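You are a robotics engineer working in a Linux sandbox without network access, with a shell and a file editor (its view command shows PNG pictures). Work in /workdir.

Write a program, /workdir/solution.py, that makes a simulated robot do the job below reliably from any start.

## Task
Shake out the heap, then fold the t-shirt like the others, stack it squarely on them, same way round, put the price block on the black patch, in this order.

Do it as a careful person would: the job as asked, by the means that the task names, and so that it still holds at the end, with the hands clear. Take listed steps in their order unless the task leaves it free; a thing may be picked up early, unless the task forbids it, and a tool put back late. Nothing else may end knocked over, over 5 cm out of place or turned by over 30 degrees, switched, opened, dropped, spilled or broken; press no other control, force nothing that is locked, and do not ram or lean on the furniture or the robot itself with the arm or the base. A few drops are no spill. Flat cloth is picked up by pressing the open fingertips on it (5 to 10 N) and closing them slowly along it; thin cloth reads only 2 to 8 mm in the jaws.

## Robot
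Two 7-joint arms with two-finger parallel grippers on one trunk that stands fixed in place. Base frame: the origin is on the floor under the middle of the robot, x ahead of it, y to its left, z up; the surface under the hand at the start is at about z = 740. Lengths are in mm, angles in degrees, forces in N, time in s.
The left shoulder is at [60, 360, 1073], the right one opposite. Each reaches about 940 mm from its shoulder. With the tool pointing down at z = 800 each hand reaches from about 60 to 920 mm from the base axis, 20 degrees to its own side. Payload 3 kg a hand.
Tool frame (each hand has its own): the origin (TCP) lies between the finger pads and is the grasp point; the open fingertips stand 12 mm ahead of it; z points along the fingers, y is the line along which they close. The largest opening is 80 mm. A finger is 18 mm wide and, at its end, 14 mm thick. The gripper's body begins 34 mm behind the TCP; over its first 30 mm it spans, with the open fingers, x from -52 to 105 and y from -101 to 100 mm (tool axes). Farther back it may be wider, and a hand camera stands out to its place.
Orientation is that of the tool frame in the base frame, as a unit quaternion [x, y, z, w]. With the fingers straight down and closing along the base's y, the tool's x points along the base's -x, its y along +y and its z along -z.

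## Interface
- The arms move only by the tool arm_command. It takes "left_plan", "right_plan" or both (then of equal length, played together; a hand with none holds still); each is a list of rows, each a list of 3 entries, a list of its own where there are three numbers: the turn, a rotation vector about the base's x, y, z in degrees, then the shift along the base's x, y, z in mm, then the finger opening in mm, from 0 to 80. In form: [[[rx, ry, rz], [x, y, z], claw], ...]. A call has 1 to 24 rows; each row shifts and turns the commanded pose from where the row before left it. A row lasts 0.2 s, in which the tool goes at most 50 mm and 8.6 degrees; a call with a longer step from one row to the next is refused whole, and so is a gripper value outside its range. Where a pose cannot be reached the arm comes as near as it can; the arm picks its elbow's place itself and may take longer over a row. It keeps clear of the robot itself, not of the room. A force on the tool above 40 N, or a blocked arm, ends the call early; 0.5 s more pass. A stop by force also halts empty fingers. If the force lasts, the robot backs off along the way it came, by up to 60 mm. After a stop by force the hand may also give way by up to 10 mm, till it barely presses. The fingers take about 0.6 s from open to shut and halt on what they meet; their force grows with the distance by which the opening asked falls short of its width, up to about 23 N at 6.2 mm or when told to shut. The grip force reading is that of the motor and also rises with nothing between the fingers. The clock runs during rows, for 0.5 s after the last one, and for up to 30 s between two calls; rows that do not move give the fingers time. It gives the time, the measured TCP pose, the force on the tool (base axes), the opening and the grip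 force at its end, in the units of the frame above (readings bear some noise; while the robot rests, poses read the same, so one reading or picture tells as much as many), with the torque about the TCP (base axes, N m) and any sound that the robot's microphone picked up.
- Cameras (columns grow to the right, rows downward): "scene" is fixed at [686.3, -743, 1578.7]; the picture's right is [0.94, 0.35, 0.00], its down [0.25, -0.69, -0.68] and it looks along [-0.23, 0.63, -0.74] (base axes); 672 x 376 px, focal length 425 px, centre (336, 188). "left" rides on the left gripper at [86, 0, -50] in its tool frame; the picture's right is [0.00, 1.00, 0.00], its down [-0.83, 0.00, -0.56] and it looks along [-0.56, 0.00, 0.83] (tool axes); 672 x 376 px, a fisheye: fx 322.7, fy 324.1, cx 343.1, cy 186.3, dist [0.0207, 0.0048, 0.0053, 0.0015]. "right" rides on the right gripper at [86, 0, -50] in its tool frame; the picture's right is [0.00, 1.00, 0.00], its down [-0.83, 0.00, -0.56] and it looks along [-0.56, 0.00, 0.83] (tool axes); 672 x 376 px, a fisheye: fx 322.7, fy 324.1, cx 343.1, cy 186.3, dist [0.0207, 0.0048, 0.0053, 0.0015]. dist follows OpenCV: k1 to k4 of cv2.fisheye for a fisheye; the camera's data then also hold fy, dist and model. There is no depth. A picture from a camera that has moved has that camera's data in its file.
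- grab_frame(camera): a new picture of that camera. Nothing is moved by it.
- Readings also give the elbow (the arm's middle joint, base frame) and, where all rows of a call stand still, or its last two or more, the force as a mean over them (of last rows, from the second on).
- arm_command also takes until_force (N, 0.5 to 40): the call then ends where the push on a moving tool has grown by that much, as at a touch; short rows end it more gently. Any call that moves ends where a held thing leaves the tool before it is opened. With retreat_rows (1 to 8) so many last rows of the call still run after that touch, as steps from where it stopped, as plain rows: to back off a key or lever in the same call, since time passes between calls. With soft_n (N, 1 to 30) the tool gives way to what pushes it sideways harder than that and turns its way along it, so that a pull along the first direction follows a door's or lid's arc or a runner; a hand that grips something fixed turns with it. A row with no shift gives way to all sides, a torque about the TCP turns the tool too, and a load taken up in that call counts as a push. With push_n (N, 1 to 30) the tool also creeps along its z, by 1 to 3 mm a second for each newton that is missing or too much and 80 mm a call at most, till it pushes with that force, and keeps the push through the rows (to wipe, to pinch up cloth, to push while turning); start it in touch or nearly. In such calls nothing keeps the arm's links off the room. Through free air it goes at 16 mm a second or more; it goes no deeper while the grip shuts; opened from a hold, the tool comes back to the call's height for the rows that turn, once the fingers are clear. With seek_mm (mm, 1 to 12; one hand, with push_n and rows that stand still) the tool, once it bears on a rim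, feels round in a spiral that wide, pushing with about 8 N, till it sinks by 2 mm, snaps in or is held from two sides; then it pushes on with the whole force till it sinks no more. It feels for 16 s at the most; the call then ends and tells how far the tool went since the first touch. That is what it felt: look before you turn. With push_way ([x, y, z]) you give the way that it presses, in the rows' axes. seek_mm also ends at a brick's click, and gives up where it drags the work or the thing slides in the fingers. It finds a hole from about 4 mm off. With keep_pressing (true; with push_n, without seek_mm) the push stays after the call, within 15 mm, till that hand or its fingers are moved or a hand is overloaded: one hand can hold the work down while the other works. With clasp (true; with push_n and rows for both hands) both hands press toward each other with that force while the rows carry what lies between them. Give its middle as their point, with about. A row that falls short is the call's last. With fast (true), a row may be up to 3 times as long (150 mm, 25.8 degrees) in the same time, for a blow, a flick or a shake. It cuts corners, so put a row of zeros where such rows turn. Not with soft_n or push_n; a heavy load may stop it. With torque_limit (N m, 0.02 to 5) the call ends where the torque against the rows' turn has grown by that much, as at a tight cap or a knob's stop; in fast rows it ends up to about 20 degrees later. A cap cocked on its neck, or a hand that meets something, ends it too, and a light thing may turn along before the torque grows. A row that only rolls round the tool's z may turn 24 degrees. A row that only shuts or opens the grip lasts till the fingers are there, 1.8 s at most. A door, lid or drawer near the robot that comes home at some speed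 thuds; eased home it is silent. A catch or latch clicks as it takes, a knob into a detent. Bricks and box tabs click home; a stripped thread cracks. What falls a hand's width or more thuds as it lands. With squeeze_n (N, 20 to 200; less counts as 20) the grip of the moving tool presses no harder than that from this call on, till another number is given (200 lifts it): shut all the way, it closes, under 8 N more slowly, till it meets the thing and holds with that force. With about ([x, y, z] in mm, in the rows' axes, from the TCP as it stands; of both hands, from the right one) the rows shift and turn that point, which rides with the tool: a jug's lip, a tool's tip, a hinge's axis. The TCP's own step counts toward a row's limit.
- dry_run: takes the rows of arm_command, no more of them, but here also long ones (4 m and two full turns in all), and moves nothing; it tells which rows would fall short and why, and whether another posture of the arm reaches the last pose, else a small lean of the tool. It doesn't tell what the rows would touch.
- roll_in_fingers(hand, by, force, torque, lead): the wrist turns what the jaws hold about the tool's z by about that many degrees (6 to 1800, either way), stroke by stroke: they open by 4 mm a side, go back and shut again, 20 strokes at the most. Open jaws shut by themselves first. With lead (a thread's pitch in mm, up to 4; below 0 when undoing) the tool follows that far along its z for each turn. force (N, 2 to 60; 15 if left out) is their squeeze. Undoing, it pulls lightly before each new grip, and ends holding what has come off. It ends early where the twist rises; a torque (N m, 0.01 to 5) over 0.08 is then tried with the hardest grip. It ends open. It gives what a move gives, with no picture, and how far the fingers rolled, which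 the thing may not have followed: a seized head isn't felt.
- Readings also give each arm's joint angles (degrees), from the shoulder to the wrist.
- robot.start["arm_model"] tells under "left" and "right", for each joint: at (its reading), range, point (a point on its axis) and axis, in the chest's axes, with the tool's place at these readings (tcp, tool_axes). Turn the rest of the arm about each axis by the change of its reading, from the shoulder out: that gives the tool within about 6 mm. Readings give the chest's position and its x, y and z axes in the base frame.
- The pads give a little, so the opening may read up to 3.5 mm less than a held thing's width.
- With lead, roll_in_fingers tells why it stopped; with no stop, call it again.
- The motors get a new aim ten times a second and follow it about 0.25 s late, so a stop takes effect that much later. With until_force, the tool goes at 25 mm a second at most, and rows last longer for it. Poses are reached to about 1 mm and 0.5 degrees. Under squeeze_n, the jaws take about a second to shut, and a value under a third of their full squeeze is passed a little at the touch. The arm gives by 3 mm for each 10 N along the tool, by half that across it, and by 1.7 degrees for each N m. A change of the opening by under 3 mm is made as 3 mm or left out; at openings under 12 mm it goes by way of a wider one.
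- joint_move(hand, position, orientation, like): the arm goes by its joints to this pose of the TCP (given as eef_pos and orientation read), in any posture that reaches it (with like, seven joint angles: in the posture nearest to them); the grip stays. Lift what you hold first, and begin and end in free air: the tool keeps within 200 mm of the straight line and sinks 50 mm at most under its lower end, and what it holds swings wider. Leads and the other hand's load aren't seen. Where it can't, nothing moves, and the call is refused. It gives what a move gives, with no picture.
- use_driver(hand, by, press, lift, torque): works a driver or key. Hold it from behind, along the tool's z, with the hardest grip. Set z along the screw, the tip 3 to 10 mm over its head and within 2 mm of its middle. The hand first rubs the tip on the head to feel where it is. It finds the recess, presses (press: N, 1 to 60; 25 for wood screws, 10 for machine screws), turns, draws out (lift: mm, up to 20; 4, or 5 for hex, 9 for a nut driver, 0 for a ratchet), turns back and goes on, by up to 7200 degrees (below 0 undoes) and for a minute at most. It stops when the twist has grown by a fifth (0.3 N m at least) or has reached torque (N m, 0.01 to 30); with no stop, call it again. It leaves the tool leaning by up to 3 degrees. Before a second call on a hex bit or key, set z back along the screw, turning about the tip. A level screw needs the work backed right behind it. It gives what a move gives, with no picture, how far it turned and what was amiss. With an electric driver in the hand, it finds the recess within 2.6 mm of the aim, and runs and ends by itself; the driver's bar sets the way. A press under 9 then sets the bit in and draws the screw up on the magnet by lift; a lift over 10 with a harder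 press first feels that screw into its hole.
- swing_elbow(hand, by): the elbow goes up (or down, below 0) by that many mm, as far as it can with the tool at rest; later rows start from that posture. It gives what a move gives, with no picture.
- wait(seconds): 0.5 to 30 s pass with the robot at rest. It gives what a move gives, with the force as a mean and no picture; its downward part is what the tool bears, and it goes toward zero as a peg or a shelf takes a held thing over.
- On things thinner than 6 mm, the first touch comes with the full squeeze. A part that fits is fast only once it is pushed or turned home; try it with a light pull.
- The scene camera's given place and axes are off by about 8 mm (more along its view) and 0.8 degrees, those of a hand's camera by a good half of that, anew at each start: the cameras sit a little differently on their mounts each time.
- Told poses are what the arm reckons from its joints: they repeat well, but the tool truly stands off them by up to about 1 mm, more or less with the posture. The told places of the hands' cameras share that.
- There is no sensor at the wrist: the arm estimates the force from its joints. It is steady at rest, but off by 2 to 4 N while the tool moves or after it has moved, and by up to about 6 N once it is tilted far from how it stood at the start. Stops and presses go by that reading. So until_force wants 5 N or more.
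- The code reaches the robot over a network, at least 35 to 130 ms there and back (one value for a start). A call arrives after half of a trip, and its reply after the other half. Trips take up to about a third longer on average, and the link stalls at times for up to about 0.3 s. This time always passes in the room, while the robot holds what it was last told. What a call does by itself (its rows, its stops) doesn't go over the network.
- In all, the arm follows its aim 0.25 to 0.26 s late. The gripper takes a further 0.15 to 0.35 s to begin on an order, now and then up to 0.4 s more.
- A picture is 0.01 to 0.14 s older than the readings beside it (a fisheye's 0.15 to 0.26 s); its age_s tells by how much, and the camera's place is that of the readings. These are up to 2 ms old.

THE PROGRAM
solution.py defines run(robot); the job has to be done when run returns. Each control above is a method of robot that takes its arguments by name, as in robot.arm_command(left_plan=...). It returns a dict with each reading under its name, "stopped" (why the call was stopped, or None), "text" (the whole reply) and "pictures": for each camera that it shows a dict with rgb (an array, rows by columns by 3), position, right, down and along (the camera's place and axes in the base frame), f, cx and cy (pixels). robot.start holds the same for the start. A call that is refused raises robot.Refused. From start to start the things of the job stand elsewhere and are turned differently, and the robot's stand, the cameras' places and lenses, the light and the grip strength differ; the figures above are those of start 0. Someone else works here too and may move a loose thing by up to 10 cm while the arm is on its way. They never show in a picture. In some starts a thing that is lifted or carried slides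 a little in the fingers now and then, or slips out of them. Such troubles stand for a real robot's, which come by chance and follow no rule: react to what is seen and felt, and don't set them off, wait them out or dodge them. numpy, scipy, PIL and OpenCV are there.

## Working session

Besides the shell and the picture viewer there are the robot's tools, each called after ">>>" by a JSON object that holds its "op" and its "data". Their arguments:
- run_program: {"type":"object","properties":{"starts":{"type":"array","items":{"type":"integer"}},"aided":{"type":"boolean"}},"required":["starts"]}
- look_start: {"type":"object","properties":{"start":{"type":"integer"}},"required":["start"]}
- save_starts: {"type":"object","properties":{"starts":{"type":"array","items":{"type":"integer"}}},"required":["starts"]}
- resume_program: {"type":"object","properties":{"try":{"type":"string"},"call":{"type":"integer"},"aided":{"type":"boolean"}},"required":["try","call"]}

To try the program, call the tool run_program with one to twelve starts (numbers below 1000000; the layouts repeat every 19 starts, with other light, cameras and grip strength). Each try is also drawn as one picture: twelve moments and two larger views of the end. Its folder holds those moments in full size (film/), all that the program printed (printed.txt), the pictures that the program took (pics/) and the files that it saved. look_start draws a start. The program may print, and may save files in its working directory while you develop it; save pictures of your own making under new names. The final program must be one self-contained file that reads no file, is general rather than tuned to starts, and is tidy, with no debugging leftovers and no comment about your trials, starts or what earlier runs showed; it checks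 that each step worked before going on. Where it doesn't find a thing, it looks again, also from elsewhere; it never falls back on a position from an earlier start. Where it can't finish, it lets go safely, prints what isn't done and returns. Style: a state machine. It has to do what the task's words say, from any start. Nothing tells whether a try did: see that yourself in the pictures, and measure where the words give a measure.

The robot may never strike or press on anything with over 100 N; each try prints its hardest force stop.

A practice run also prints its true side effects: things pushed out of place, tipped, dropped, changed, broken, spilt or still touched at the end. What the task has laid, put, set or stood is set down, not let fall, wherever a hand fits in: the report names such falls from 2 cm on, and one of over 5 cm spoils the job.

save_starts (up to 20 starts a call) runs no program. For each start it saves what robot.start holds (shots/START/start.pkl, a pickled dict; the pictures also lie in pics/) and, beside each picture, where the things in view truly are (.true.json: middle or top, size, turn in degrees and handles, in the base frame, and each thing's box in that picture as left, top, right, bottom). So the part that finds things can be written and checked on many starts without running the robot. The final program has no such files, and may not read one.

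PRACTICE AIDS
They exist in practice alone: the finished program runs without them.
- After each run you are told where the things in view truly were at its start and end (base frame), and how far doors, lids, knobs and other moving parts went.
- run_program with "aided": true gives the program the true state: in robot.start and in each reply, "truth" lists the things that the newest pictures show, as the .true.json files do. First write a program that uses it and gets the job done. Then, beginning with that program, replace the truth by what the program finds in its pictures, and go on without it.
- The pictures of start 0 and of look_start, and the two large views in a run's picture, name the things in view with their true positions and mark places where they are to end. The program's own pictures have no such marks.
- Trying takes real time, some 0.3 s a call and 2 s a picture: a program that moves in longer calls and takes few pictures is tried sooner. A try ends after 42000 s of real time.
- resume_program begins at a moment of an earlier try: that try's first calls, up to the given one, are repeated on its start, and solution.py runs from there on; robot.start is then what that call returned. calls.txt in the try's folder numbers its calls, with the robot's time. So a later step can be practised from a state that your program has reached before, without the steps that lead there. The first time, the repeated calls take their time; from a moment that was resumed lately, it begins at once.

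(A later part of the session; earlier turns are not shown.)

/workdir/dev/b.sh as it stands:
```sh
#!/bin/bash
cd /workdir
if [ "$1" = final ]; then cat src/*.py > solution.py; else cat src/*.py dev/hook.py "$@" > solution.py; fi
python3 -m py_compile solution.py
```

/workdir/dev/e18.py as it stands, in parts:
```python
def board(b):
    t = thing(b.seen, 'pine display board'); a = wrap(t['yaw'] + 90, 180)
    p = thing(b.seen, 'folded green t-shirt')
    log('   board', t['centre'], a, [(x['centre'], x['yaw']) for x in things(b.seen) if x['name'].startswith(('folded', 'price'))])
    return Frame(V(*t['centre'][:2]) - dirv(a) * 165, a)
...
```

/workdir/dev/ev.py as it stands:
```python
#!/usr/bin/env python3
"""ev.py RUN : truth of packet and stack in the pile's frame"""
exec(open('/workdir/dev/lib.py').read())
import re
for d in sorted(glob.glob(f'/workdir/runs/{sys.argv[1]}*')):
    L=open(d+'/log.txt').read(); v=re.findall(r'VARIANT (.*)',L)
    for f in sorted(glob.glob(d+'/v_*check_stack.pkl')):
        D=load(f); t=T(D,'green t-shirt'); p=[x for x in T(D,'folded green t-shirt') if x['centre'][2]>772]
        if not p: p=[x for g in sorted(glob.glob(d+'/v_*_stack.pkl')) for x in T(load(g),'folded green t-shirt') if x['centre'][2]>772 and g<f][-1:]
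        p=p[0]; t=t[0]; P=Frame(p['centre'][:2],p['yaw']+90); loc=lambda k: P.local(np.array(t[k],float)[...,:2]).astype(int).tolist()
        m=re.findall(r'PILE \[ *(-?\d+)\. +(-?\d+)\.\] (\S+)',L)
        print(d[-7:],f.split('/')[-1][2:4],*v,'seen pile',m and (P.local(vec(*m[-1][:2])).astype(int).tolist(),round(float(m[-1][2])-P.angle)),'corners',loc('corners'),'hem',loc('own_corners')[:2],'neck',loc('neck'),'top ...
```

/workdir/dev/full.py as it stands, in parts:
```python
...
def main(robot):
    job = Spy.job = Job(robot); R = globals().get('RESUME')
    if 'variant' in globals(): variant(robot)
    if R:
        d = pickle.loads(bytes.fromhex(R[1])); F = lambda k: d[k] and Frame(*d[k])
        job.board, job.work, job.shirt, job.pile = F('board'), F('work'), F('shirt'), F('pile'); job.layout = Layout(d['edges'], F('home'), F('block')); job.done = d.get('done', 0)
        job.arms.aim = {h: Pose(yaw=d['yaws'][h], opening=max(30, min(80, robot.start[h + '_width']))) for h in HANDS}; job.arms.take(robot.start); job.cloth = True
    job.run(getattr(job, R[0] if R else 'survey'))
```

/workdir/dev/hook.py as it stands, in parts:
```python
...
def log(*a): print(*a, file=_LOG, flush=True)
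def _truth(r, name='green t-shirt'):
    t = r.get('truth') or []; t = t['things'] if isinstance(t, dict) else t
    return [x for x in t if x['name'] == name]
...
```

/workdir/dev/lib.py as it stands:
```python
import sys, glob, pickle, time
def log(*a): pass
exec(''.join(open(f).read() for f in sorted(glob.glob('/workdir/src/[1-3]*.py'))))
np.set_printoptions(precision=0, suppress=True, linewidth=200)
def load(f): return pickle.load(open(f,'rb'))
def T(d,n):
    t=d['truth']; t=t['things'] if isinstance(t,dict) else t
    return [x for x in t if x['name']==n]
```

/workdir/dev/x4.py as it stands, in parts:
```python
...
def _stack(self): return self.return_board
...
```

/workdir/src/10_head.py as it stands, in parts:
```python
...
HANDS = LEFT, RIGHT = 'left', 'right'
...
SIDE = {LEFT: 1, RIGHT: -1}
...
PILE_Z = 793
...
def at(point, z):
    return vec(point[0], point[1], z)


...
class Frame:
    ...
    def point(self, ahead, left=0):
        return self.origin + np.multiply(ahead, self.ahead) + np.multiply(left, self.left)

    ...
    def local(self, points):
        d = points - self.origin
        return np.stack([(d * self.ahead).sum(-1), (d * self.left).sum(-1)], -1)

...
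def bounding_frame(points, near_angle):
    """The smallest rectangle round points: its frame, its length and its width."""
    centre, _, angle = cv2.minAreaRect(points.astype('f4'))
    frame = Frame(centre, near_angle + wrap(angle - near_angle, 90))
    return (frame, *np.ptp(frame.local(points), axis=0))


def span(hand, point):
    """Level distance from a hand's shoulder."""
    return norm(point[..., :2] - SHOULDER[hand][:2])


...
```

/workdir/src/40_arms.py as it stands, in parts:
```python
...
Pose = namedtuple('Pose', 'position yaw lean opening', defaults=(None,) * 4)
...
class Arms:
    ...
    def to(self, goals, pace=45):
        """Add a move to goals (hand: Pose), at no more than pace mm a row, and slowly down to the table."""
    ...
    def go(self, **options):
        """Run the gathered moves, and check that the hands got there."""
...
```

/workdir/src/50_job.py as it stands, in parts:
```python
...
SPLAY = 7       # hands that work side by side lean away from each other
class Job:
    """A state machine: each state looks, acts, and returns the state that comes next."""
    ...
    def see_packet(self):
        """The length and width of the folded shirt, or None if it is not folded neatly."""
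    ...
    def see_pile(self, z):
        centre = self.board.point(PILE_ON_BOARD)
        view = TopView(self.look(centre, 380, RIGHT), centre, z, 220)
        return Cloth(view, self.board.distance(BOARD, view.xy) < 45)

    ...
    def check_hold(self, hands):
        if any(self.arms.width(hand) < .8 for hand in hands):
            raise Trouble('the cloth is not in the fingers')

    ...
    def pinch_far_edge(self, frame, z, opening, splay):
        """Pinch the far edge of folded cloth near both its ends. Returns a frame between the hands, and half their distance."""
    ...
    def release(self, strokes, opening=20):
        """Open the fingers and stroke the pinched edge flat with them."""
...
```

```bash
cd /workdir && for s in 57 68 73 59; do echo "=== $s"; awk '/^== stack/{f=1} /^== check_stack|^== check_packet|^== take_off/{if(f){c++}; f=0} f' runs/039_start$s/log.txt | cut -c1-330 | head -40; done
```

```text
=== 57
== stack (after call 150)
#152 [1609s 232] stack/see_pile/look |l [476,421,1020] Fz-1.1 w80.0 q[-156,22,148,146,-14,53,11] Ey420 |r [645,-268,1038] Fz-1.3 w79.6 q[22,28,-16,83,6,97,-5] Ey-301
#153 pic 27_stack right 776.0 0.28 [[414, 74, 746], [412, -12, 747], [519, 7, 763], [493, 20, 749], [412, 30, 742]]
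PILE [ 618. -278.] 1.2
#155 [1612s 234] stack/see_packet/see_cloth/look |l [475,421,1020] Fz-0.5 w80.0 q[-143,25,136,146,-21,55,17] Ey455 |r [523,53,1006] Fz-0.1 w79.6 q[43,35,-1,75,0,97,0] Ey-193
#156 [1613s 235] stack/see_packet/see_cloth/look/raise_elbows |l [475,421,1020] Fz-0.2 w80.0 q[-147,24,140,146,-19,55,15] Ey442 |r [523,52,1006] Fz0.4 w79.6 q[43,35,-1,76,0,97,0] Ey-194
      >> left hand out of reach, approached as far as the arm can: row 1
#157 pic 28_stack right 776.0 0.28 [[414, 74, 746], [412, -12, 747], [519, 7, 763], [493, 20, 749], [412, 30, 742]]
PACKET [502.  32.] 0 192 186 fill 0.91
#159 [1617s 240] stack/pinch_far_edge/pinch |l [583,112,867] Fz-1.4 w40.0 q[-29,38,54,119,-33,44,-46] Ey415 |r [582,-46,866] Fz-0.6 w39.6 q[30,28,1,111,2,44,-61] Ey-250
#160 pic 29_stack right 776.0 0.28 [[414, 74, 746], [412, -12, 747], [519, 7, 763], [493, 20, 749], [412, 30, 742]]
still 0.89 1.0
#162 [1668s 244] stack/pinch_far_edge/pinch |l [582,111,760] Fz4.0 w6.8 q[-20,49,42,115,-43,35,-41] Ey404 |r [583,-47,761] Fz6.7 w6.8 q[29,40,2,109,2,34,-61] Ey-229
#164 [1805s 250] stack |l [638,-172,1023] Fz-0.7 w6.6 q[14,47,44,72,-42,61,-27] Ey236 |r [642,-334,1021] Fz-3.4 w6.3 q[11,3,-9,127,12,37,-98] Ey-355
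#166 [1844s 252] stack |l [735,-194,1013] Fz-2.1 w6.5 q[26,60,33,48,-53,54,-28] Ey183 |r [740,-357,1010] Fz-1.2 w6.2 q[6,16,-5,117,26,18,-112] Ey-350
#167 pic 30_stack scene 1020.0 0.1 [[727, -213, 840], [738, -336, 837], [728, -305, 918], [753, -286, 910], [756, -273, 824]]
#168 DRY stack left hand would fall short: row 6, 7, 8, 9 (row 6: the arm would meet the other arm; short by 11.0 mm and 0.0 degrees; another posture of the arm reaches the last pose)
#169 [1877s 254] stack |l [700,-195,937] Fz0.0 w6.5 q[23,59,33,63,-59,47,-17] Ey198 |r [694,-356,930] Fz-0.7 w6.2 q[0,19,4,126,41,6,-127] Ey-354
      >> left hand out of reach, approached as far as the arm can: row 6 (row 6: the arm would meet the other arm; short by 11.0 mm and 0.0 degrees)
TROUBLE a hand did not get to its place
#171 [1951s 258] let_go/carry_back |l [573,111,850] Fz0.5 w6.2 q[-17,31,42,122,-34,39,-40] Ey369 |r [568,-51,850] Fz-1.0 w6.0 q[63,31,-32,117,26,39,-77] Ey-181
#173 [2069s 263] let_go/set_down |l [574,110,775] Fz3.5 w6.2 q[-11,41,35,118,-42,33,-35] Ey362 |r [568,-51,772] Fz2.2 w6.1 q[59,40,-26,114,32,32,-81] Ey-156
      >> stopped in row 23 (left hand): the force on the tool changed by as much as was asked; the commanded pose now lies on the row's line, as far along as the tool got
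#175 [2107s 265] let_go |l [574,111,775] Fz1.1 w69.5 q[-11,41,35,118,-42,33,-35] Ey362 |r [567,-51,771] Fz0.7 w69.7 q[59,41,-26,114,32,32,-81] Ey-156
#177 [2121s 266] let_go |l [572,112,878] Fz-1.2 w69.6 q[-19,28,45,122,-30,42,-42] Ey369 |r [567,-51,880] Fz-0.7 w69.8 q[65,28,-34,117,23,42,-75] Ey-193
== stack (after call 519)
#521 [4871s 759] stack/see_pile/look |l [475,420,1020] Fz0.0 w79.6 q[-151,23,144,146,-16,54,13] Ey432 |r [616,-269,1037] Fz-0.6 w79.9 q[20,22,-12,91,4,94,-3] Ey-311
#522 [4871s 760] stack/see_pile/look/raise_elbows |l [476,421,1020] Fz0.7 w79.6 q[-162,20,154,146,-11,53,8] Ey406 |r [616,-268,1035] Fz-0.6 w79.9 q[20,22,-12,91,4,94,-3] Ey-311
      >> left hand out of reach, approached as far as the arm can: row 1
#523 pic 76_stack right 782.0 0.3 [[418, 72, 742], [404, -18, 747], [522, 32, 751], [541, 64, 753], [427, 65, 742]]
PILE [ 589. -277.] 1.2
#525 [4874s 762] stack/see_packet/see_cloth/look |l [476,421,1020] Fz-0.9 w79.6 q[-149,23,142,146,-18,54,14] Ey437 |r [532,55,1007] Fz1.2 w79.9 q[39,37,3,72,-1,98,1] Ey-195
#526 [4874s 763] stack/see_packet/see_cloth/look/raise_elbows |l [476,421,1020] Fz-0.3 w79.6 q[-158,21,151,146,-13,53,10] Ey415 |r [532,54,1007] Fz1.3 w79.9 q[39,37,3,72,-1,98,1] Ey-195
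      >> left hand out of reach, approached as far as the arm can: row 1
#527 pic 77_stack right 782.0 0.3 [[418, 72, 742], [404, -18, 747], [522, 32, 751], [541, 64, 753], [427, 65, 742]]
PACKET [510.  35.] -8 187 197 fill 0.91
#529 [4878s 768] stack/pinch_far_edge/pinch |l [597,107,867] Fz-0.7 w39.6 q[-138,-27,161,115,24,44,-92] Ey238 |r [577,-60,868] Fz0.9 w39.9 q[26,26,4,114,1,43,-53] Ey-263
#530 pic 78_stack right 782.0 0.3 [[418, 72, 742], [404, -18, 747], [522, 32, 751], [541, 64, 753], [427, 65, 742]]
still 0.88 1.0
#531 DRY stack/pinch_far_edge/pinch left hand would fall short: row 1, 2 (row 1: the arm would meet the other arm; short by 9.0 mm and 0.0 degrees; another posture of the arm reaches the last pose)
=== 68
== stack (after call 146)
#148 [1405s 212] stack/see_pile/look |l [479,364,1020] Fz-1.1 w80.0 q[-16,-19,15,146,6,52,-4] Ey332 |r [622,-351,1036] Fz0.9 w80.0 q[-3,22,4,92,-1,94,1] Ey-363
#149 pic 27_stack right 775.0 0.29 [[397, -12, 744], [393, -72, 747], [489, -26, 759], [461, -59, 751], [386, -40, 742]]
PILE [ 597. -354.] 13.1
#151 [1408s 214] stack/see_packet/see_cloth/look |l [480,364,1020] Fz-1.1 w80.0 q[-16,-19,15,146,6,52,-5] Ey333 |r [500,-16,1006] Fz-0.1 w80.0 q[20,23,21,96,-6,90,5] Ey-265
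#152 pic 28_stack right 775.0 0.29 [[397, -12, 744], [393, -72, 747], [489, -26, 759], [461, -59, 751], [386, -40, 742]]
PACKET [477. -37.] 0 192 186 fill 0.93
#154 [1412s 218] stack/pinch_far_edge/pinch |l [557,43,867] Fz-1.6 w40.0 q[8,26,23,119,-3,38,-58] Ey298 |r [558,-116,867] Fz0.9 w40.0 q[6,22,20,123,-8,40,-59] Ey-313
#155 pic 29_stack right 775.0 0.29 [[397, -12, 744], [393, -72, 747], [489, -26, 759], [461, -59, 751], [386, -40, 742]]
still 0.92 1.0
#157 [1454s 222] stack/pinch_far_edge/pinch |l [556,42,760] Fz3.4 w7.0 q[12,39,19,117,-7,26,-57] Ey281 |r [560,-115,760] Fz8.0 w6.1 q[8,36,16,121,-16,29,-54] Ey-301
#159 [1561s 228] stack |l [588,-222,1023] Fz-1.6 w6.8 q[33,41,24,73,-28,56,-16] Ey190 |r [617,-379,1023] Fz0.1 w5.6 q[-13,0,9,129,15,42,-115] Ey-366
#161 [1615s 231] stack |l [696,-248,1014] Fz-0.1 w6.7 q[41,58,11,48,-42,49,-11] Ey142 |r [730,-406,1012] Fz0.3 w5.4 q[-16,16,12,116,29,25,-132] Ey-389
#162 pic 30_stack scene 1021.0 0.09 [[709, -288, 852], [727, -393, 838], [699, -315, 917], [732, -340, 897], [737, -313, 826]]
#164 [1723s 235] stack |l [499,-294,815] Fz2.4 w7.0 q[55,57,6,72,-49,44,16] Ey99 |r [535,-452,814] Fz2.4 w5.4 q[-75,47,68,140,77,-20,-207] Ey-583
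#165 DRY stack/release left hand would fall short: row 5 (row 5: the arm would meet the other arm; short by 2.0 mm and 3.0 degrees; another posture of the arm reaches the last pose)
right hand would fall short: row 5 (row 5: the arm would meet the other arm; short by 2.0 mm and 3.0 degrees; another posture of the arm reaches the last pose)
#166 [1842s 242] stack/release |l [492,-295,818] Fz-1.0 w19.9 q[47,58,17,71,-37,45,2] Ey118 |r [529,-453,817] Fz0.1 w20.4 q[-28,18,18,144,42,11,-155] Ey-417
      >> left hand out of reach, approached as far as the arm can: row 5 (row 5: the arm would meet the other arm; short by 2.0 mm and 3.0 degrees)
      >> right hand out of reach, approached as far as the arm can: row 5 (row 5: the arm would meet the other arm; short by 2.0 mm and 3.0 degrees)
      >> stopped in row 5 (left hand): the arm was blocked (arm near the other arm); the commanded pose is now the measured one
TROUBLE stopped in row 5 (left hand): the arm was blocked (arm near the other arm); the commanded pose is now the measured one
#169 [1855s 243] let_go |l [490,-296,880] Fz-1.1 w19.9 q[46,52,18,73,-35,49,1] Ey129 |r [529,-454,880] Fz0.7 w20.4 q[-26,6,15,146,35,20,-146] Ey-391
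=== 73
== stack (after call 140)
#142 [1390s 205] stack/see_pile/look |l [480,361,1020] Fz1.4 w80.0 q[15,-19,-14,147,-6,52,5] Ey387 |r [570,-419,1036] Fz-0.6 w80.0 q[-30,14,26,105,-5,90,4] Ey-404
#143 pic 27_stack right 779.0 0.29 [[412, -118, 747], [435, -214, 745], [510, -195, 756], [518, -131, 757], [421, -197, 742]]
PILE [ 542. -419.] 18.4
#145 [1393s 208] stack/see_packet/see_cloth/look |l [481,359,1020] Fz0.3 w80.0 q[15,-19,-14,146,-6,52,4] Ey387 |r [535,-152,1007] Fz-0.6 w80.0 q[-13,19,41,105,-10,87,8] Ey-344
#146 pic 28_stack right 779.0 0.29 [[412, -118, 747], [435, -214, 745], [510, -195, 756], [518, -131, 757], [421, -197, 742]]
PACKET [ 509. -162.] 10 193 185 fill 0.92
#148 [1396s 212] stack/pinch_far_edge/pinch |l [576,-71,867] Fz1.2 w40.0 q[37,34,1,101,10,42,-48] Ey208 |r [607,-224,866] Fz-0.5 w40.0 q[-27,29,42,120,-27,45,-68] Ey-405
#149 pic 29_stack right 779.0 0.29 [[412, -118, 747], [435, -214, 745], [510, -195, 756], [518, -131, 757], [421, -197, 742]]
still 0.88 1.0
#151 [1438s 216] stack/pinch_far_edge/pinch |l [576,-71,761] Fz6.5 w5.8 q[36,47,3,98,11,33,-50] Ey187 |r [607,-225,761] Fz7.6 w6.1 q[-20,42,32,117,-38,36,-61] Ey-409
#153 [1524s 221] stack |l [584,-319,1018] Fz0.3 w5.1 q[59,54,-8,52,-16,52,-8] Ey105 |r [635,-474,1018] Fz0.1 w5.4 q[-57,6,44,126,20,38,-137] Ey-408
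#155 [1541s 223] stack |l [630,-304,1012] Fz1.4 w4.8 q[60,57,-14,51,-22,46,-4] Ey103 |r [681,-458,1011] Fz1.7 w5.1 q[-59,15,50,123,23,26,-140] Ey-441
#156 pic 30_stack scene 1019.0 0.12 [[642, -325, 841], [672, -440, 841], [662, -416, 889], [637, -353, 910], [681, -384, 816]]
#158 [1617s 227] stack |l [438,-369,815] Fz2.6 w5.1 q[74,70,-13,51,-24,53,12] Ey53 |r [489,-522,815] Fz5.7 w5.8 q[-90,35,61,152,25,-3,-170] Ey-572
#160 [1758s 234] stack/release |l [428,-372,818] Fz0.5 w20.2 q[64,67,1,51,-12,53,-1] Ey68 |r [478,-526,821] Fz1.0 w19.5 q[-48,15,23,146,9,21,-142] Ey-451
      >> left hand out of reach, approached as far as the arm can: row 5 (row 5: the arm would meet the other arm; short by 2.0 mm and 3.0 degrees)
TROUBLE a hand did not get to its place
#163 [1777s 235] let_go |l [428,-372,880] Fz0.3 w20.2 q[64,61,2,53,-12,57,-2] Ey75 |r [476,-525,880] Fz-0.1 w19.5 q[-49,4,26,147,14,30,-144] Ey-411
=== 59
== stack (after call 179)
#181 [1628s 260] stack/see_pile/look |l [480,372,1020] Fz-0.7 w80.0 q[-31,-21,29,146,13,53,-10] Ey302 |r [599,-289,1038] Fz0.2 w80.0 q[5,18,2,97,0,92,0] Ey-340
#182 pic 33_stack right 776.0 0.3 [[397, -21, 745], [417, -79, 746], [475, -96, 762], [456, 2, 750], [393, -32, 742]]
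PILE [ 572. -296.] 3.9
#184 [1631s 264] stack/see_packet/see_cloth/look |l [480,372,1020] Fz0.4 w80.0 q[-31,-21,29,146,13,53,-10] Ey302 |r [501,-22,1006] Fz-1.4 w80.0 q[23,22,16,96,-5,89,4] Ey-263
#185 pic 34_stack right 776.0 0.3 [[397, -21, 745], [417, -79, 746], [475, -96, 762], [456, 2, 750], [393, -32, 742]]
PACKET [477. -41.] 0 196 198 fill 0.9
#187 [1636s 268] stack/pinch_far_edge/pinch |l [556,45,867] Fz0.6 w40.0 q[-2,28,34,119,-11,38,-53] Ey322 |r [563,-124,867] Fz0.1 w40.0 q[9,21,16,124,-6,40,-61] Ey-308
#188 pic 35_stack right 776.0 0.3 [[397, -21, 745], [417, -79, 746], [475, -96, 762], [456, 2, 750], [393, -32, 742]]
still 0.9 1.0
#190 [1692s 272] stack/pinch_far_edge/pinch |l [557,44,759] Fz2.8 w6.5 q[4,42,26,116,-18,28,-49] Ey305 |r [563,-125,760] Fz6.5 w6.8 q[12,35,12,121,-11,29,-58] Ey-293
#192 [1813s 278] stack |l [623,-206,1023] Fz1.2 w6.5 q[25,45,34,69,-39,58,-22] Ey203 |r [633,-380,1021] Fz0.4 w6.5 q[-9,1,6,131,16,32,-109] Ey-365
#194 [1839s 280] stack |l [686,-201,1015] Fz0.7 w6.2 q[29,50,26,63,-48,51,-20] Ey189 |r [697,-376,1013] Fz-0.5 w6.5 q[-9,10,9,125,27,17,-118] Ey-369
#195 pic 36_stack scene 1025.0 0.09 [[693, -231, 844], [693, -338, 858], [694, -343, 912], [697, -241, 895], [715, -272, 830]]
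#197 [1929s 284] stack |l [482,-215,815] Fz3.8 w6.5 q[41,45,17,97,-69,34,22] Ey160 |r [493,-388,814] Fz1.9 w6.5 q[-68,42,64,158,36,-33,-150] Ey-554
#199 [2070s 292] stack/release |l [467,-216,892] Fz0.1 w20.5 q[19,46,43,94,-35,49,-12] Ey220 |r [479,-390,891] Fz0.0 w19.5 q[-10,-1,5,151,14,32,-111] Ey-366
```

```bash
cd /workdir && python3 dev/ev.py 039; python3 dev/ev.py 037; ls runs/039_start57 | head -100 | tr '\n' ' '
```

```text
start57 86 dabs seen pile ([3, -3], 0) corners [[-83, 95], [-89, -94], [81, -113], [90, 93]] hem [[84, 37], [75, -111]] neck [98, 11] top 824 mid [-2, 0]
start58 36 none seen pile ([3, 1], 1) corners [[-92, -99], [87, -110], [73, 102], [-92, 79]] hem [[84, 47], [80, -110]] neck [93, -2] top 823 mid [-6, -7]
start59 37 dabs seen pile ([-3, 0], 0) corners [[-102, 90], [-106, -95], [78, -76], [79, 85]] hem [[67, 65], [52, -50]] neck [82, 10] top 822 mid [-20, 1]
start61 34 dabs seen pile ([0, -2], 1) corners [[-91, -91], [73, -112], [71, 97], [-94, 86]] hem [[81, 54], [66, -114]] neck [94, -6] top 822 mid [-8, -6]
start63 31 none seen pile ([-1, 5], -1) corners [[-109, 87], [-117, -87], [60, -100], [70, 76]] hem [[53, 66], [29, -75]] neck [73, -25] top 822 mid [-28, -5]
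start64 42 none seen pile ([-2, 0], 0) corners [[-96, -88], [76, -80], [80, 90], [-94, 97]] hem [[74, 67], [29, -78]] neck [84, -4] top 823 mid [-16, 4]
start66 37 none seen pile ([-3, -4], 0) corners [[-114, -89], [69, -95], [79, 86], [-100, 89]] hem [[67, 53], [44, -79]] neck [81, 10] top 825 mid [-21, -2]
start69 30 none seen pile ([-2, 0], 0) corners [[-88, 97], [-98, -80], [54, -112], [74, 95]] hem [[70, 71], [57, -105]] neck [88, 11] top 827 mid [-17, 6]
start75 32 dabs seen pile ([0, -2], 1) corners [[-99, -94], [70, -106], [82, 78], [-98, 86]] hem [[66, 52], [55, -103]] neck [88, -3] top 824 mid [-13, -3]
start41 32 seen pile ([-3, 0], 1) corners [[-101, -91], [87, -100], [84, 78], [-105, 75]] hem [[61, 73], [63, -86]] neck [95, -16] top 823 mid [-13, -6]
start46 33 seen pile ([-2, -5], 0) corners [[-93, -98], [81, -99], [86, 78], [-95, 81]] hem [[77, 54], [70, -92]] neck [91, -3] top 824 mid [-8, -6]
calls.txt film film.png job_011_check_spread.pkl job_039_check_spread.pkl job_057_check_spread.pkl job_078_check_strip.pkl job_090_check_strip.pkl job_102_check_strip.pkl job_118_check_packet.pkl job_130_fetch_board.pkl job_138_fetch_board.pkl job_146_fetch_board.pkl job_150_stack.pkl job_177_check_packet.pkl job_234_return_board.pkl job_241_return_board.pkl job_252_return_board.pkl job_255_check_spread.pkl job_274_check_spread.pkl job_302_check_spread.pkl job_321_check_spread.pkl job_340_check_spread.pkl job_359_check_spread.pkl job_378_check_spread.pkl job_406_check_spread.pkl job_426_check_spread.pkl job_445_check_spread.pkl job_467_check_strip.pkl job_480_check_strip.pkl job_496_check_packet.pkl job_504_fetch_board.pkl job_512_fetch_board.pkl job_519_stack.pkl job_535_check_packet.pkl job_543_fetch_board.pkl job_547_stack.pkl job_568_check_stack.pkl job_573_return_board.pkl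 job_585_return_board.pkl job_593_return_board.pkl job_605_return_board.pkl job_609_place_block.pkl job_624_check_block.pkl log.txt pics printed.txt solution.py v_01_survey.pkl v_02_survey.pkl v_03_survey.pkl v_04_survey.pkl v_05_survey.pkl v_06_check_spread.pkl v_07_draw_out.pkl v_08_draw_out.pkl v_09_draw_out.pkl v_10_check_spread.pkl v_11_shake_out.pkl v_12_check_spread.pkl v_13_fold_sleeves.pkl v_14_fold_sleeves.pkl v_15_check_strip.pkl v_16_fold_side.pkl v_17_check_strip.pkl v_18_fold_side.pkl v_19_check_strip.pkl v_20_fold_half.pkl v_21_check_packet.pkl v_22_check_packet.pkl v_23_check_packet.pkl v_24_fetch_board.pkl v_25_fetch_board.pkl v_26_fetch_board.pkl v_27_stack.pkl v_28_stack.pkl v_29_stack.pkl v_30_stack.pkl v_31_check_packet.pkl v_32_take_off.pkl v_33_take_off.pkl v_34_take_off.pkl v_35_take_off.pkl v_36_take_off.pkl v_37_take_off.pkl v_38_return_board.pkl v_39_return_board.pkl v_40_return_board.pkl v_41_check_spread.pkl v_42_draw_out.pkl v_43_draw_out.pkl v_44_check_spread.pkl v_45_draw_out.pkl v_46_draw_out.pkl v_47_draw_out.pkl v_48_check_spread.pkl v_49_shake_out.pkl v_50_check_spread.pkl v_51_shake_out.pkl v_52_check_spread.pkl 
```

```bash
cd /workdir && for s in 58 61 66 75 74 63 64 69; do echo "=== $s"; awk '/^== stack/{f=1} /^== check_stack|^== check_packet|^== take_off/{f=0} f' runs/039_start$s/log.txt | grep -E "^PILE|^PACKET|\] stack \||stack/release|scene|^== " | sed -E 's/Fz[-0-9.]+ //g; s/\[[0-9]+s [0-9]+\]//' | cut -c1-200 | grep -v ",102[0-9]\] w" | head -8; done; nproc
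```

```text
=== 58
== stack (after call 193)
PILE [692.  13.] 21.8
PACKET [519. 261.] -32 192 201 fill 0.91
#210  stack |l [771,139,1014] w2.4 q[-16,34,41,96,-57,40,-14] Ey369 |r [836,-27,1011] w5.8 q[26,45,-5,70,16,35,-98] Ey-241
#211 pic 35_stack scene 1018.0 0.1 [[788, 95, 833], [832, -34, 835], [822, 14, 941], [796, 100, 914], [835, 61, 830]]
#213  stack |l [582,65,814] w2.4 q[-1,35,31,120,-92,31,36] Ey322 |r [648,-99,815] w6.0 q[9,37,19,122,26,-10,-117] Ey-293
#215  stack/release |l [568,59,892] w20.4 q[-27,36,58,120,-42,40,-11] Ey398 |r [635,-105,892] w19.8 q[30,27,-8,109,15,45,-99] Ey-260
=== 61
== stack (after call 190)
PILE [757.   2.] 17.6
PACKET [517. 232.] -30 188 187 fill 0.91
#207  stack |l [845,118,1014] w5.9 q[-7,48,38,74,-54,46,-26] Ey344 |r [896,-39,1011] w5.5 q[27,59,-12,50,23,37,-98] Ey-235
#208 pic 33_stack scene 1023.0 0.1 [[854, 91, 841], [892, -55, 843], [889, -17, 893], [862, 42, 914], [898, 46, 829]]
#210  stack |l [656,56,815] w5.9 q[2,41,26,108,-86,28,23] Ey314 |r [706,-100,816] w5.9 q[19,42,8,110,34,-3,-119] Ey-262
#212  stack/release |l [642,51,891] w20.0 q[-20,44,53,104,-40,47,-22] Ey384 |r [690,-104,892] w20.0 q[34,36,-15,96,20,51,-99] Ey-240
=== 66
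== stack (after call 198)
PILE [773.  17.] 13.4
PACKET [516. 242.] -26 196 187 fill 0.87
#215  stack |l [869,124,1013] w5.5 q[-9,54,43,66,-57,48,-33] Ey349 |r [908,-36,1013] w5.5 q[25,60,-8,50,16,28,-91] Ey-237
#216 pic 36_stack scene 1021.0 0.1 [[874, 93, 840], [908, -17, 857], [894, 44, 890], [887, 69, 924], [906, 66, 826]]
#218  stack |l [671,77,816] w5.5 q[-4,43,29,107,-89,26,17] Ey339 |r [709,-82,815] w5.5 q[24,43,2,109,22,-3,-100] Ey-245
#220  stack/release |l [657,74,892] w19.6 q[-23,47,55,103,-42,50,-28] Ey400 |r [694,-85,892] w19.6 q[30,36,-9,94,15,50,-91] Ey-246
=== 75
== stack (after call 173)
PILE [743. 116.] 11.0
PACKET [469. 337.] -27 185 192 fill 0.9
#190  stack |l [844,221,1013] w5.6 q[-26,47,49,84,-58,41,-37] Ey422 |r [876,56,1010] w6.2 q[27,61,0,51,-4,20,-71] Ey-216
#191 pic 31_stack scene 1022.0 0.1 [[851, 190, 848], [873, 44, 848], [872, 132, 909], [857, 209, 911], [881, 141, 831]]
#193  stack |l [649,183,816] w5.6 q[-21,38,34,118,-103,20,20] Ey406 |r [682,18,816] w6.2 q[38,45,-8,105,-5,-1,-61] Ey-194
#195  stack/release |l [633,180,893] w19.6 q[-41,41,60,116,-41,45,-37] Ey461 |r [666,15,893] w20.4 q[23,40,9,88,1,51,-72] Ey-245
=== 74
=== 63
== stack (after call 141)
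PILE [ 598. -276.] 5.4
PACKET [493.  22.] 2 198 195 fill 0.89
#156  stack |l [709,-179,1014] w6.4 q[25,51,29,62,-50,52,-20] Ey200 |r [724,-349,1014] w7.7 q[5,14,-3,120,28,19,-117] Ey-352
#157 pic 30_stack scene 1026.0 0.09 [[716, -201, 854], [713, -328, 863], [731, -293, 901], [727, -270, 931], [736, -278, 831]]
#159  stack |l [504,-199,814] w6.4 q[34,46,22,97,-74,36,23] Ey176 |r [520,-369,814] w8.0 q[33,20,-28,142,125,18,-209] Ey-298
#161  stack/release |l [489,-200,891] w20.5 q[15,47,45,93,-37,50,-13] Ey234 |r [506,-370,891] w19.8 q[44,3,-46,146,17,34,-112] Ey-352
=== 64
== stack (after call 231)
PILE [ 619. -228.] -4.1
PACKET [511.  63.] -8 188 204 fill 0.89
#246  stack |l [744,-150,1013] w7.0 q[26,51,20,62,-37,44,-38] Ey207 |r [732,-321,1013] w6.2 q[25,16,-21,118,25,17,-102] Ey-319
#247 pic 41_stack scene 1025.0 0.12 [[742, -174, 841], [685, -303, 859], [747, -280, 919], [741, -230, 921], [763, -245, 836]]
#249  stack |l [544,-137,816] w7.1 q[42,41,1,105,-66,15,11] Ey179 |r [532,-307,814] w6.4 q[-29,30,40,153,29,-33,-114] Ey-417
#251  stack/release |l [528,-136,892] w20.2 q[14,40,37,100,-24,45,-35] Ey253 |r [518,-305,892] w20.4 q[16,4,-10,145,15,31,-92] Ey-346
=== 69
== stack (after call 132)
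PILE [ 625. -266.] 4.2
PACKET [488.   3.] 3 183 185 fill 0.94
#147  stack |l [738,-177,1013] w6.7 q[28,57,26,51,-46,54,-27] Ey185 |r [751,-337,1013] w7.4 q[-14,18,16,115,11,19,-103] Ey-379
#148 pic 29_stack scene 1029.0 0.09 [[737, -200, 848], [742, -338, 857], [742, -286, 904], [739, -208, 932], [764, -251, 834]]
#150  stack |l [541,-193,816] w7.0 q[35,48,17,93,-69,32,17] Ey174 |r [553,-352,815] w7.4 q[-40,30,39,151,14,-25,-117] Ey-456
#152  stack/release |l [526,-194,891] w19.9 q[17,49,42,88,-33,51,-19] Ey228 |r [539,-352,891] w19.4 q[-12,6,12,141,10,34,-103] Ey-368
2
```

```bash
cd /workdir
cat > dev/resn.py <<'E'
#!/usr/bin/env python3
"""resn.py 039_start61:stack[:index] ... -> /tmp/resume.py (picked by the right hand's position)"""
import sys,glob,re
out=[]
for a in sys.argv[1:]:
    run,state,*i=a.split(':'); f=sorted(glob.glob(f'/workdir/runs/{run}/job_[0-9][0-9][0-9]_{state}.pkl'))[int(i[0]) if i else 0]; k=int(f.split('job_')[1][:3])
    pos=None
    for l in open(f'/workdir/runs/{run}/log.txt'):
        m=re.match(r'#(\d+) .*\|r \[(-?\d+),(-?\d+),(-?\d+)\]',l)
        if m and int(m[1])<=k: pos=[int(x) for x in m.groups()[1:]]
    out.append((pos,state,open(f,'rb').read().hex(),run)); print(run,'call',k,pos)
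open('/tmp/resume.py','w').write('RESUMES=%r\n'%out)
E
python3 - <<'E'
s=open('/workdir/dev/full.py').read()
s=s.replace("    if 'variant' in globals()","    if 'RESUMES' in globals():\n        best = min(RESUMES, key=lambda r: math.dist(r[0], robot.start['right_eef_pos'])); R = best[1:3]; log('FROM', best[3])\n    if 'variant' in globals()")
open('/workdir/dev/full.py','w').write(s)
E
cat > dev/lay.py <<'E'
STOP = 'return_board take_off check_packet'
def _tr(self, pile, tag):
    r = self.arms.robot.grab_frame(camera='scene'); t = _truth(r)
    if t:
        t = t[0]; f = lambda p: [*pile.local(np.array(p[:2], float)).astype(int).tolist(), int(p[2])]
        log('TRUE', tag, 'hem', *map(f, t['own_corners'][:2]), 'cuffs', *map(f, t['own_corners'][2:]), 'neck', f(t['neck']))
def stack(self):
    arms = self.arms
    pile = self.pile = bounding_frame(self.see_pile(PILE_Z - 12).points, self.board.angle)[0]
    log('PILE', self.pile.origin, round(self.pile.angle, 1))
    size = self.see_packet() or (190, 190)
    fold, half = self.pinch_far_edge(self.shirt, 755, 40, {LEFT: SPLAY, RIGHT: 0})
    def both(frame, ahead, z, tilt=0):
        tilt = min(tilt, (span(RIGHT, frame.point(ahead, -half)) - 380) / 11)
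        return {hand: Pose(at(frame.point(ahead, side * (half + STRETCH)), z), frame.angle - 90 * side, frame.ahead * tilt - SPLAY * side * frame.left)
                for hand, side in SIDE.items()}
    for back, z in ((20, 830), (60, 895), (120, 945), (150, 1020)):
        arms.to(both(fold, -back, z), 30)
    arms.to(both(pile, 40, 1025, 10), 30).to(both(pile, LAY[0][0], LAY[0][1], LAY[0][2]), 20).go()
    self.check_hold(HANDS); _tr(self, pile, LAY[0])
    for i, (ahead, z, tilt) in enumerate(LAY[1:] + [(END - size[0] / 2, END_Z, 30)]):
        arms.to(both(pile, ahead, z, tilt), 20)
        if i in PEEK: arms.go(); _tr(self, pile, (ahead, z))
    arms.go(); _tr(self, pile, 'end')
    self.release({hand: at(-COMB[0] * pile.ahead, COMB[1]) for hand in HANDS})
    _tr(self, pile, 'released')
    return self.check_stack
Job.stack = stack
E
cat > /tmp/var.py <<'E'
STRETCH=2; END=16; END_Z=814; COMB=(15,8); PEEK=(0,2,3)
LAY=[(125,1015,20),(120,985,25),(60,972,30),(0,940,30),(-45,895,30),(-70,850,30)]
E
python3 dev/resn.py 039_start61:stack 039_start69:stack 039_start58:stack 039_start63:stack && dev/b.sh /tmp/resume.py /tmp/var.py dev/lay.py dev/full.py
```

```text
039_start61 call 190 [625, -30, 1042]
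039_start69 call 132 [484, -266, 1036]
039_start58 call 193 [590, -10, 1037]
039_start63 call 141 [518, -282, 1036]
```

>>> {"op": "resume_program", "data": {"try": "039_start61", "call": 190, "aided": true}}

```text
start 61: the program ran to its end; ended at 308 s after 39 calls; force stops 0; side effects: stall board was pushed out of place; picture: runs/040_start61/film.png
truly, at the start (base frame, mm): green t-shirt middle [679.0, 406.0, 775.0], its own corners (two of the hem, then the upper outer ends) [[628.0, 319.0, 742.0], [700.0, 376.0, 741.0], [780.0, 411.0, 741.0], [583.0, 447.0, 741.0]], the middle of its top edge [716.0, 504.0, 748.0], 22% lying open; price block middle [648.0, -203.0, 755.0], turned -49.0 degrees; black patch top [805.0, -335.0, 754.0], turned -39.0 degrees; pine display board middle [881.0, -242.0, 747.0], turned -39.0 degrees; folded green t-shirt middle [913.0, -210.0, 782.0], turned -38.0 degrees; folded green t-shirt middle [910.0, -200.0, 762.0], turned -41.0 degrees
truly, at the end (base frame, mm): green t-shirt middle [737.0, -10.0, 805.0], its own corners (two of the hem, then the upper outer ends) [[801.0, 74.0, 796.0], [797.0, -80.0, 764.0], [775.0, -57.0, 805.0], [745.0, 3.0, 800.0]], the middle of its top edge [842.0, 18.0, 794.0], 32% lying open; price block middle [648.0, -203.0, 755.0], turned -49.0 degrees; black patch top [597.0, -37.0, 754.0], turned -74.0 degrees
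Not done: slide the board back to its place
Not done: put the price block on the patch
```

>>> {"op": "resume_program", "data": {"try": "039_start69", "call": 132, "aided": true}}

```text
start 69: the program ran to its end; ended at 243 s after 36 calls; force stops 0; side effects: stall board was pushed out of place; picture: runs/041_start69/film.png
truly, at the start (base frame, mm): green t-shirt middle [708.0, 174.0, 775.0], its own corners (two of the hem, then the upper outer ends) [[609.0, 186.0, 742.0], [689.0, 143.0, 741.0], [753.0, 83.0, 741.0], [708.0, 278.0, 741.0]], the middle of its top edge [813.0, 179.0, 748.0], 22% lying open; price block middle [370.0, -248.0, 755.0], turned -96.0 degrees; black patch top [403.0, -445.0, 754.0], turned -94.0 degrees; folded green t-shirt middle [568.0, -460.0, 782.0], turned -93.0 degrees; folded green t-shirt middle [573.0, -455.0, 762.0], turned -95.0 degrees; pine display board middle [523.0, -453.0, 747.0], turned -94.0 degrees
truly, at the end (base frame, mm): green t-shirt middle [593.0, -267.0, 805.0], its own corners (two of the hem, then the upper outer ends) [[658.0, -201.0, 798.0], [633.0, -360.0, 779.0], [617.0, -306.0, 798.0], [611.0, -226.0, 803.0]], the middle of its top edge [713.0, -272.0, 794.0], 32% lying open; price block middle [370.0, -248.0, 755.0], turned -96.0 degrees; black patch top [463.0, -270.0, 754.0], turned -87.0 degrees; folded green t-shirt middle [628.0, -266.0, 782.0], turned -86.0 degrees; pine display board middle [583.0, -264.0, 747.0], turned -87.0 degrees; folded green t-shirt middle [634.0, -260.0, 762.0], turned -89.0 degrees
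Not done: slide the board back to its place
Not done: put the price block on the patch
```

```bash
cd /workdir; ls runs | tail -3; for d in runs/04[0-9]*; do echo $d; grep -E "TRUE|STACK|TROUBLE|>>|Error|stack \||release" $d/log.txt | sed -E 's/Fz[-0-9.]+ //g' | cut -c1-200; done
```

```text
039_start75
040_start61
041_start69
runs/040_start61
      >> left hand out of reach, approached as far as the arm can: row 1
      >> left hand out of reach, approached as far as the arm can: row 1
#15 [1088s 285] stack |l [689,168,1023] w6.3 q[-36,32,61,104,-32,55,-50] Ey420 |r [701,10,1019] w5.5 q[43,32,-18,84,17,55,-73] Ey-217
#17 [1130s 287] stack |l [851,120,1015] w6.3 q[-6,53,41,62,-45,58,-37] Ey336 |r [901,-41,1011] w5.5 q[26,59,-11,50,24,34,-99] Ey-237
TRUE (125, 1015, 20) hem [120, 55, 840] [115, -97, 842] cuffs [123, -60, 888] [118, 6, 918] neck [153, -4, 827]
#20 [1163s 290] stack |l [847,115,984] w5.9 q[-7,52,40,70,-52,48,-29] Ey344 |r [896,-39,985] w5.5 q[26,61,-11,49,23,36,-99] Ey-236
TRUE (120, 985) hem [118, 53, 809] [111, -99, 816] cuffs [121, -60, 861] [111, 3, 888] neck [148, -9, 798]
#23 [1229s 293] stack |l [732,81,940] w5.9 q[-7,36,34,101,-64,34,-4] Ey342 |r [782,-75,939] w5.5 q[31,38,-10,94,28,20,-107] Ey-238
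TRUE (0, 940) hem [70, 57, 794] [25, -99, 780] cuffs [4, -60, 814] [0, 9, 837] neck [104, -3, 787]
#26 [1280s 294] stack |l [690,66,896] w5.9 q[-4,36,32,107,-72,31,7] Ey334 |r [739,-90,896] w5.5 q[28,36,-5,105,32,10,-113] Ey-247
TRUE (-45, 895) hem [69, 57, 794] [14, -96, 765] cuffs [2, -61, 805] [-8, 4, 802] neck [104, -4, 792]
#29 [1330s 296] stack |l [658,56,815] w5.9 q[1,42,27,107,-84,28,20] Ey317 |r [708,-100,817] w5.5 q[21,42,5,108,38,1,-122] Ey-255
TRUE end hem [65, 56, 796] [13, -90, 764] cuffs [0, -60, 805] [-9, 3, 800] neck [94, -6, 794]
#32 [1431s 300] stack/release |l [643,52,891] w20.0 q[-19,44,52,104,-39,47,-23] Ey381 |r [693,-105,890] w19.6 q[34,36,-16,95,21,52,-100] Ey-238
TRUE released hem [63, 55, 796] [13, -90, 764] cuffs [0, -61, 805] [-11, 4, 800] neck [85, -10, 794]
      >> left hand out of reach, approached as far as the arm can: row 1
STACK [-109. -107.] [92. 91.] print 4008 [-56.   5.]
runs/041_start69
#13 [1518s 218] stack |l [638,-164,1023] w6.6 q[18,45,37,70,-32,63,-29] Ey227 |r [649,-323,1023] w7.3 q[-10,6,12,121,8,44,-98] Ey-363
#15 [1550s 221] stack |l [741,-178,1014] w6.2 q[26,59,29,49,-41,53,-31] Ey190 |r [752,-338,1013] w7.3 q[-13,20,15,107,5,34,-98] Ey-380
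TRUE (125, 1015, 20) hem [114, 56, 842] [104, -86, 855] cuffs [118, -37, 901] [115, 42, 907] neck [133, -10, 827]
#18 [1572s 223] stack |l [737,-178,984] w6.2 q[28,60,26,49,-43,54,-30] Ey182 |r [750,-336,986] w7.3 q[-14,21,16,112,8,22,-101] Ey-383
TRUE (120, 985) hem [121, 58, 811] [109, -85, 827] cuffs [123, -36, 873] [117, 43, 876] neck [146, -12, 799]
#21 [1601s 225] stack |l [616,-187,941] w6.2 q[23,46,32,80,-42,48,-17] Ey213 |r [628,-346,940] w7.3 q[-18,9,19,135,14,20,-106] Ey-374
TRUE (0, 940) hem [51, 60, 800] [10, -86, 793] cuffs [8, -38, 828] [5, 43, 826] neck [107, -10, 791]
#24 [1621s 227] stack |l [572,-191,894] w6.2 q[23,47,32,86,-41,44,-14] Ey213 |r [585,-350,895] w7.3 q[-19,10,19,140,15,18,-108] Ey-376
TRUE (-45, 895) hem [44, 61, 799] [7, -95, 786] cuffs [-7, -37, 803] [-6, 41, 804] neck [96, -12, 794]
#27 [1642s 228] stack |l [543,-193,816] w6.1 q[25,52,29,89,-43,38,-10] Ey200 |r [555,-351,816] w7.3 q[-18,19,18,144,13,8,-108] Ey-390
TRUE end hem [39, 62, 799] [3, -94, 780] cuffs [-8, -38, 798] [-7, 41, 803] neck [91, -12, 794]
#30 [1728s 236] stack/release |l [528,-194,892] w20.2 q[18,48,39,87,-31,51,-21] Ey224 |r [539,-353,892] w20.3 q[-15,6,14,141,10,34,-103] Ey-370
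TRUE released hem [39, 62, 798] [2, -93, 779] cuffs [-9, -38, 798] [-8, 41, 803] neck [89, -12, 794]
STACK [-121. -109.] [92. 91.] print 3224 [-63.   3.]
```

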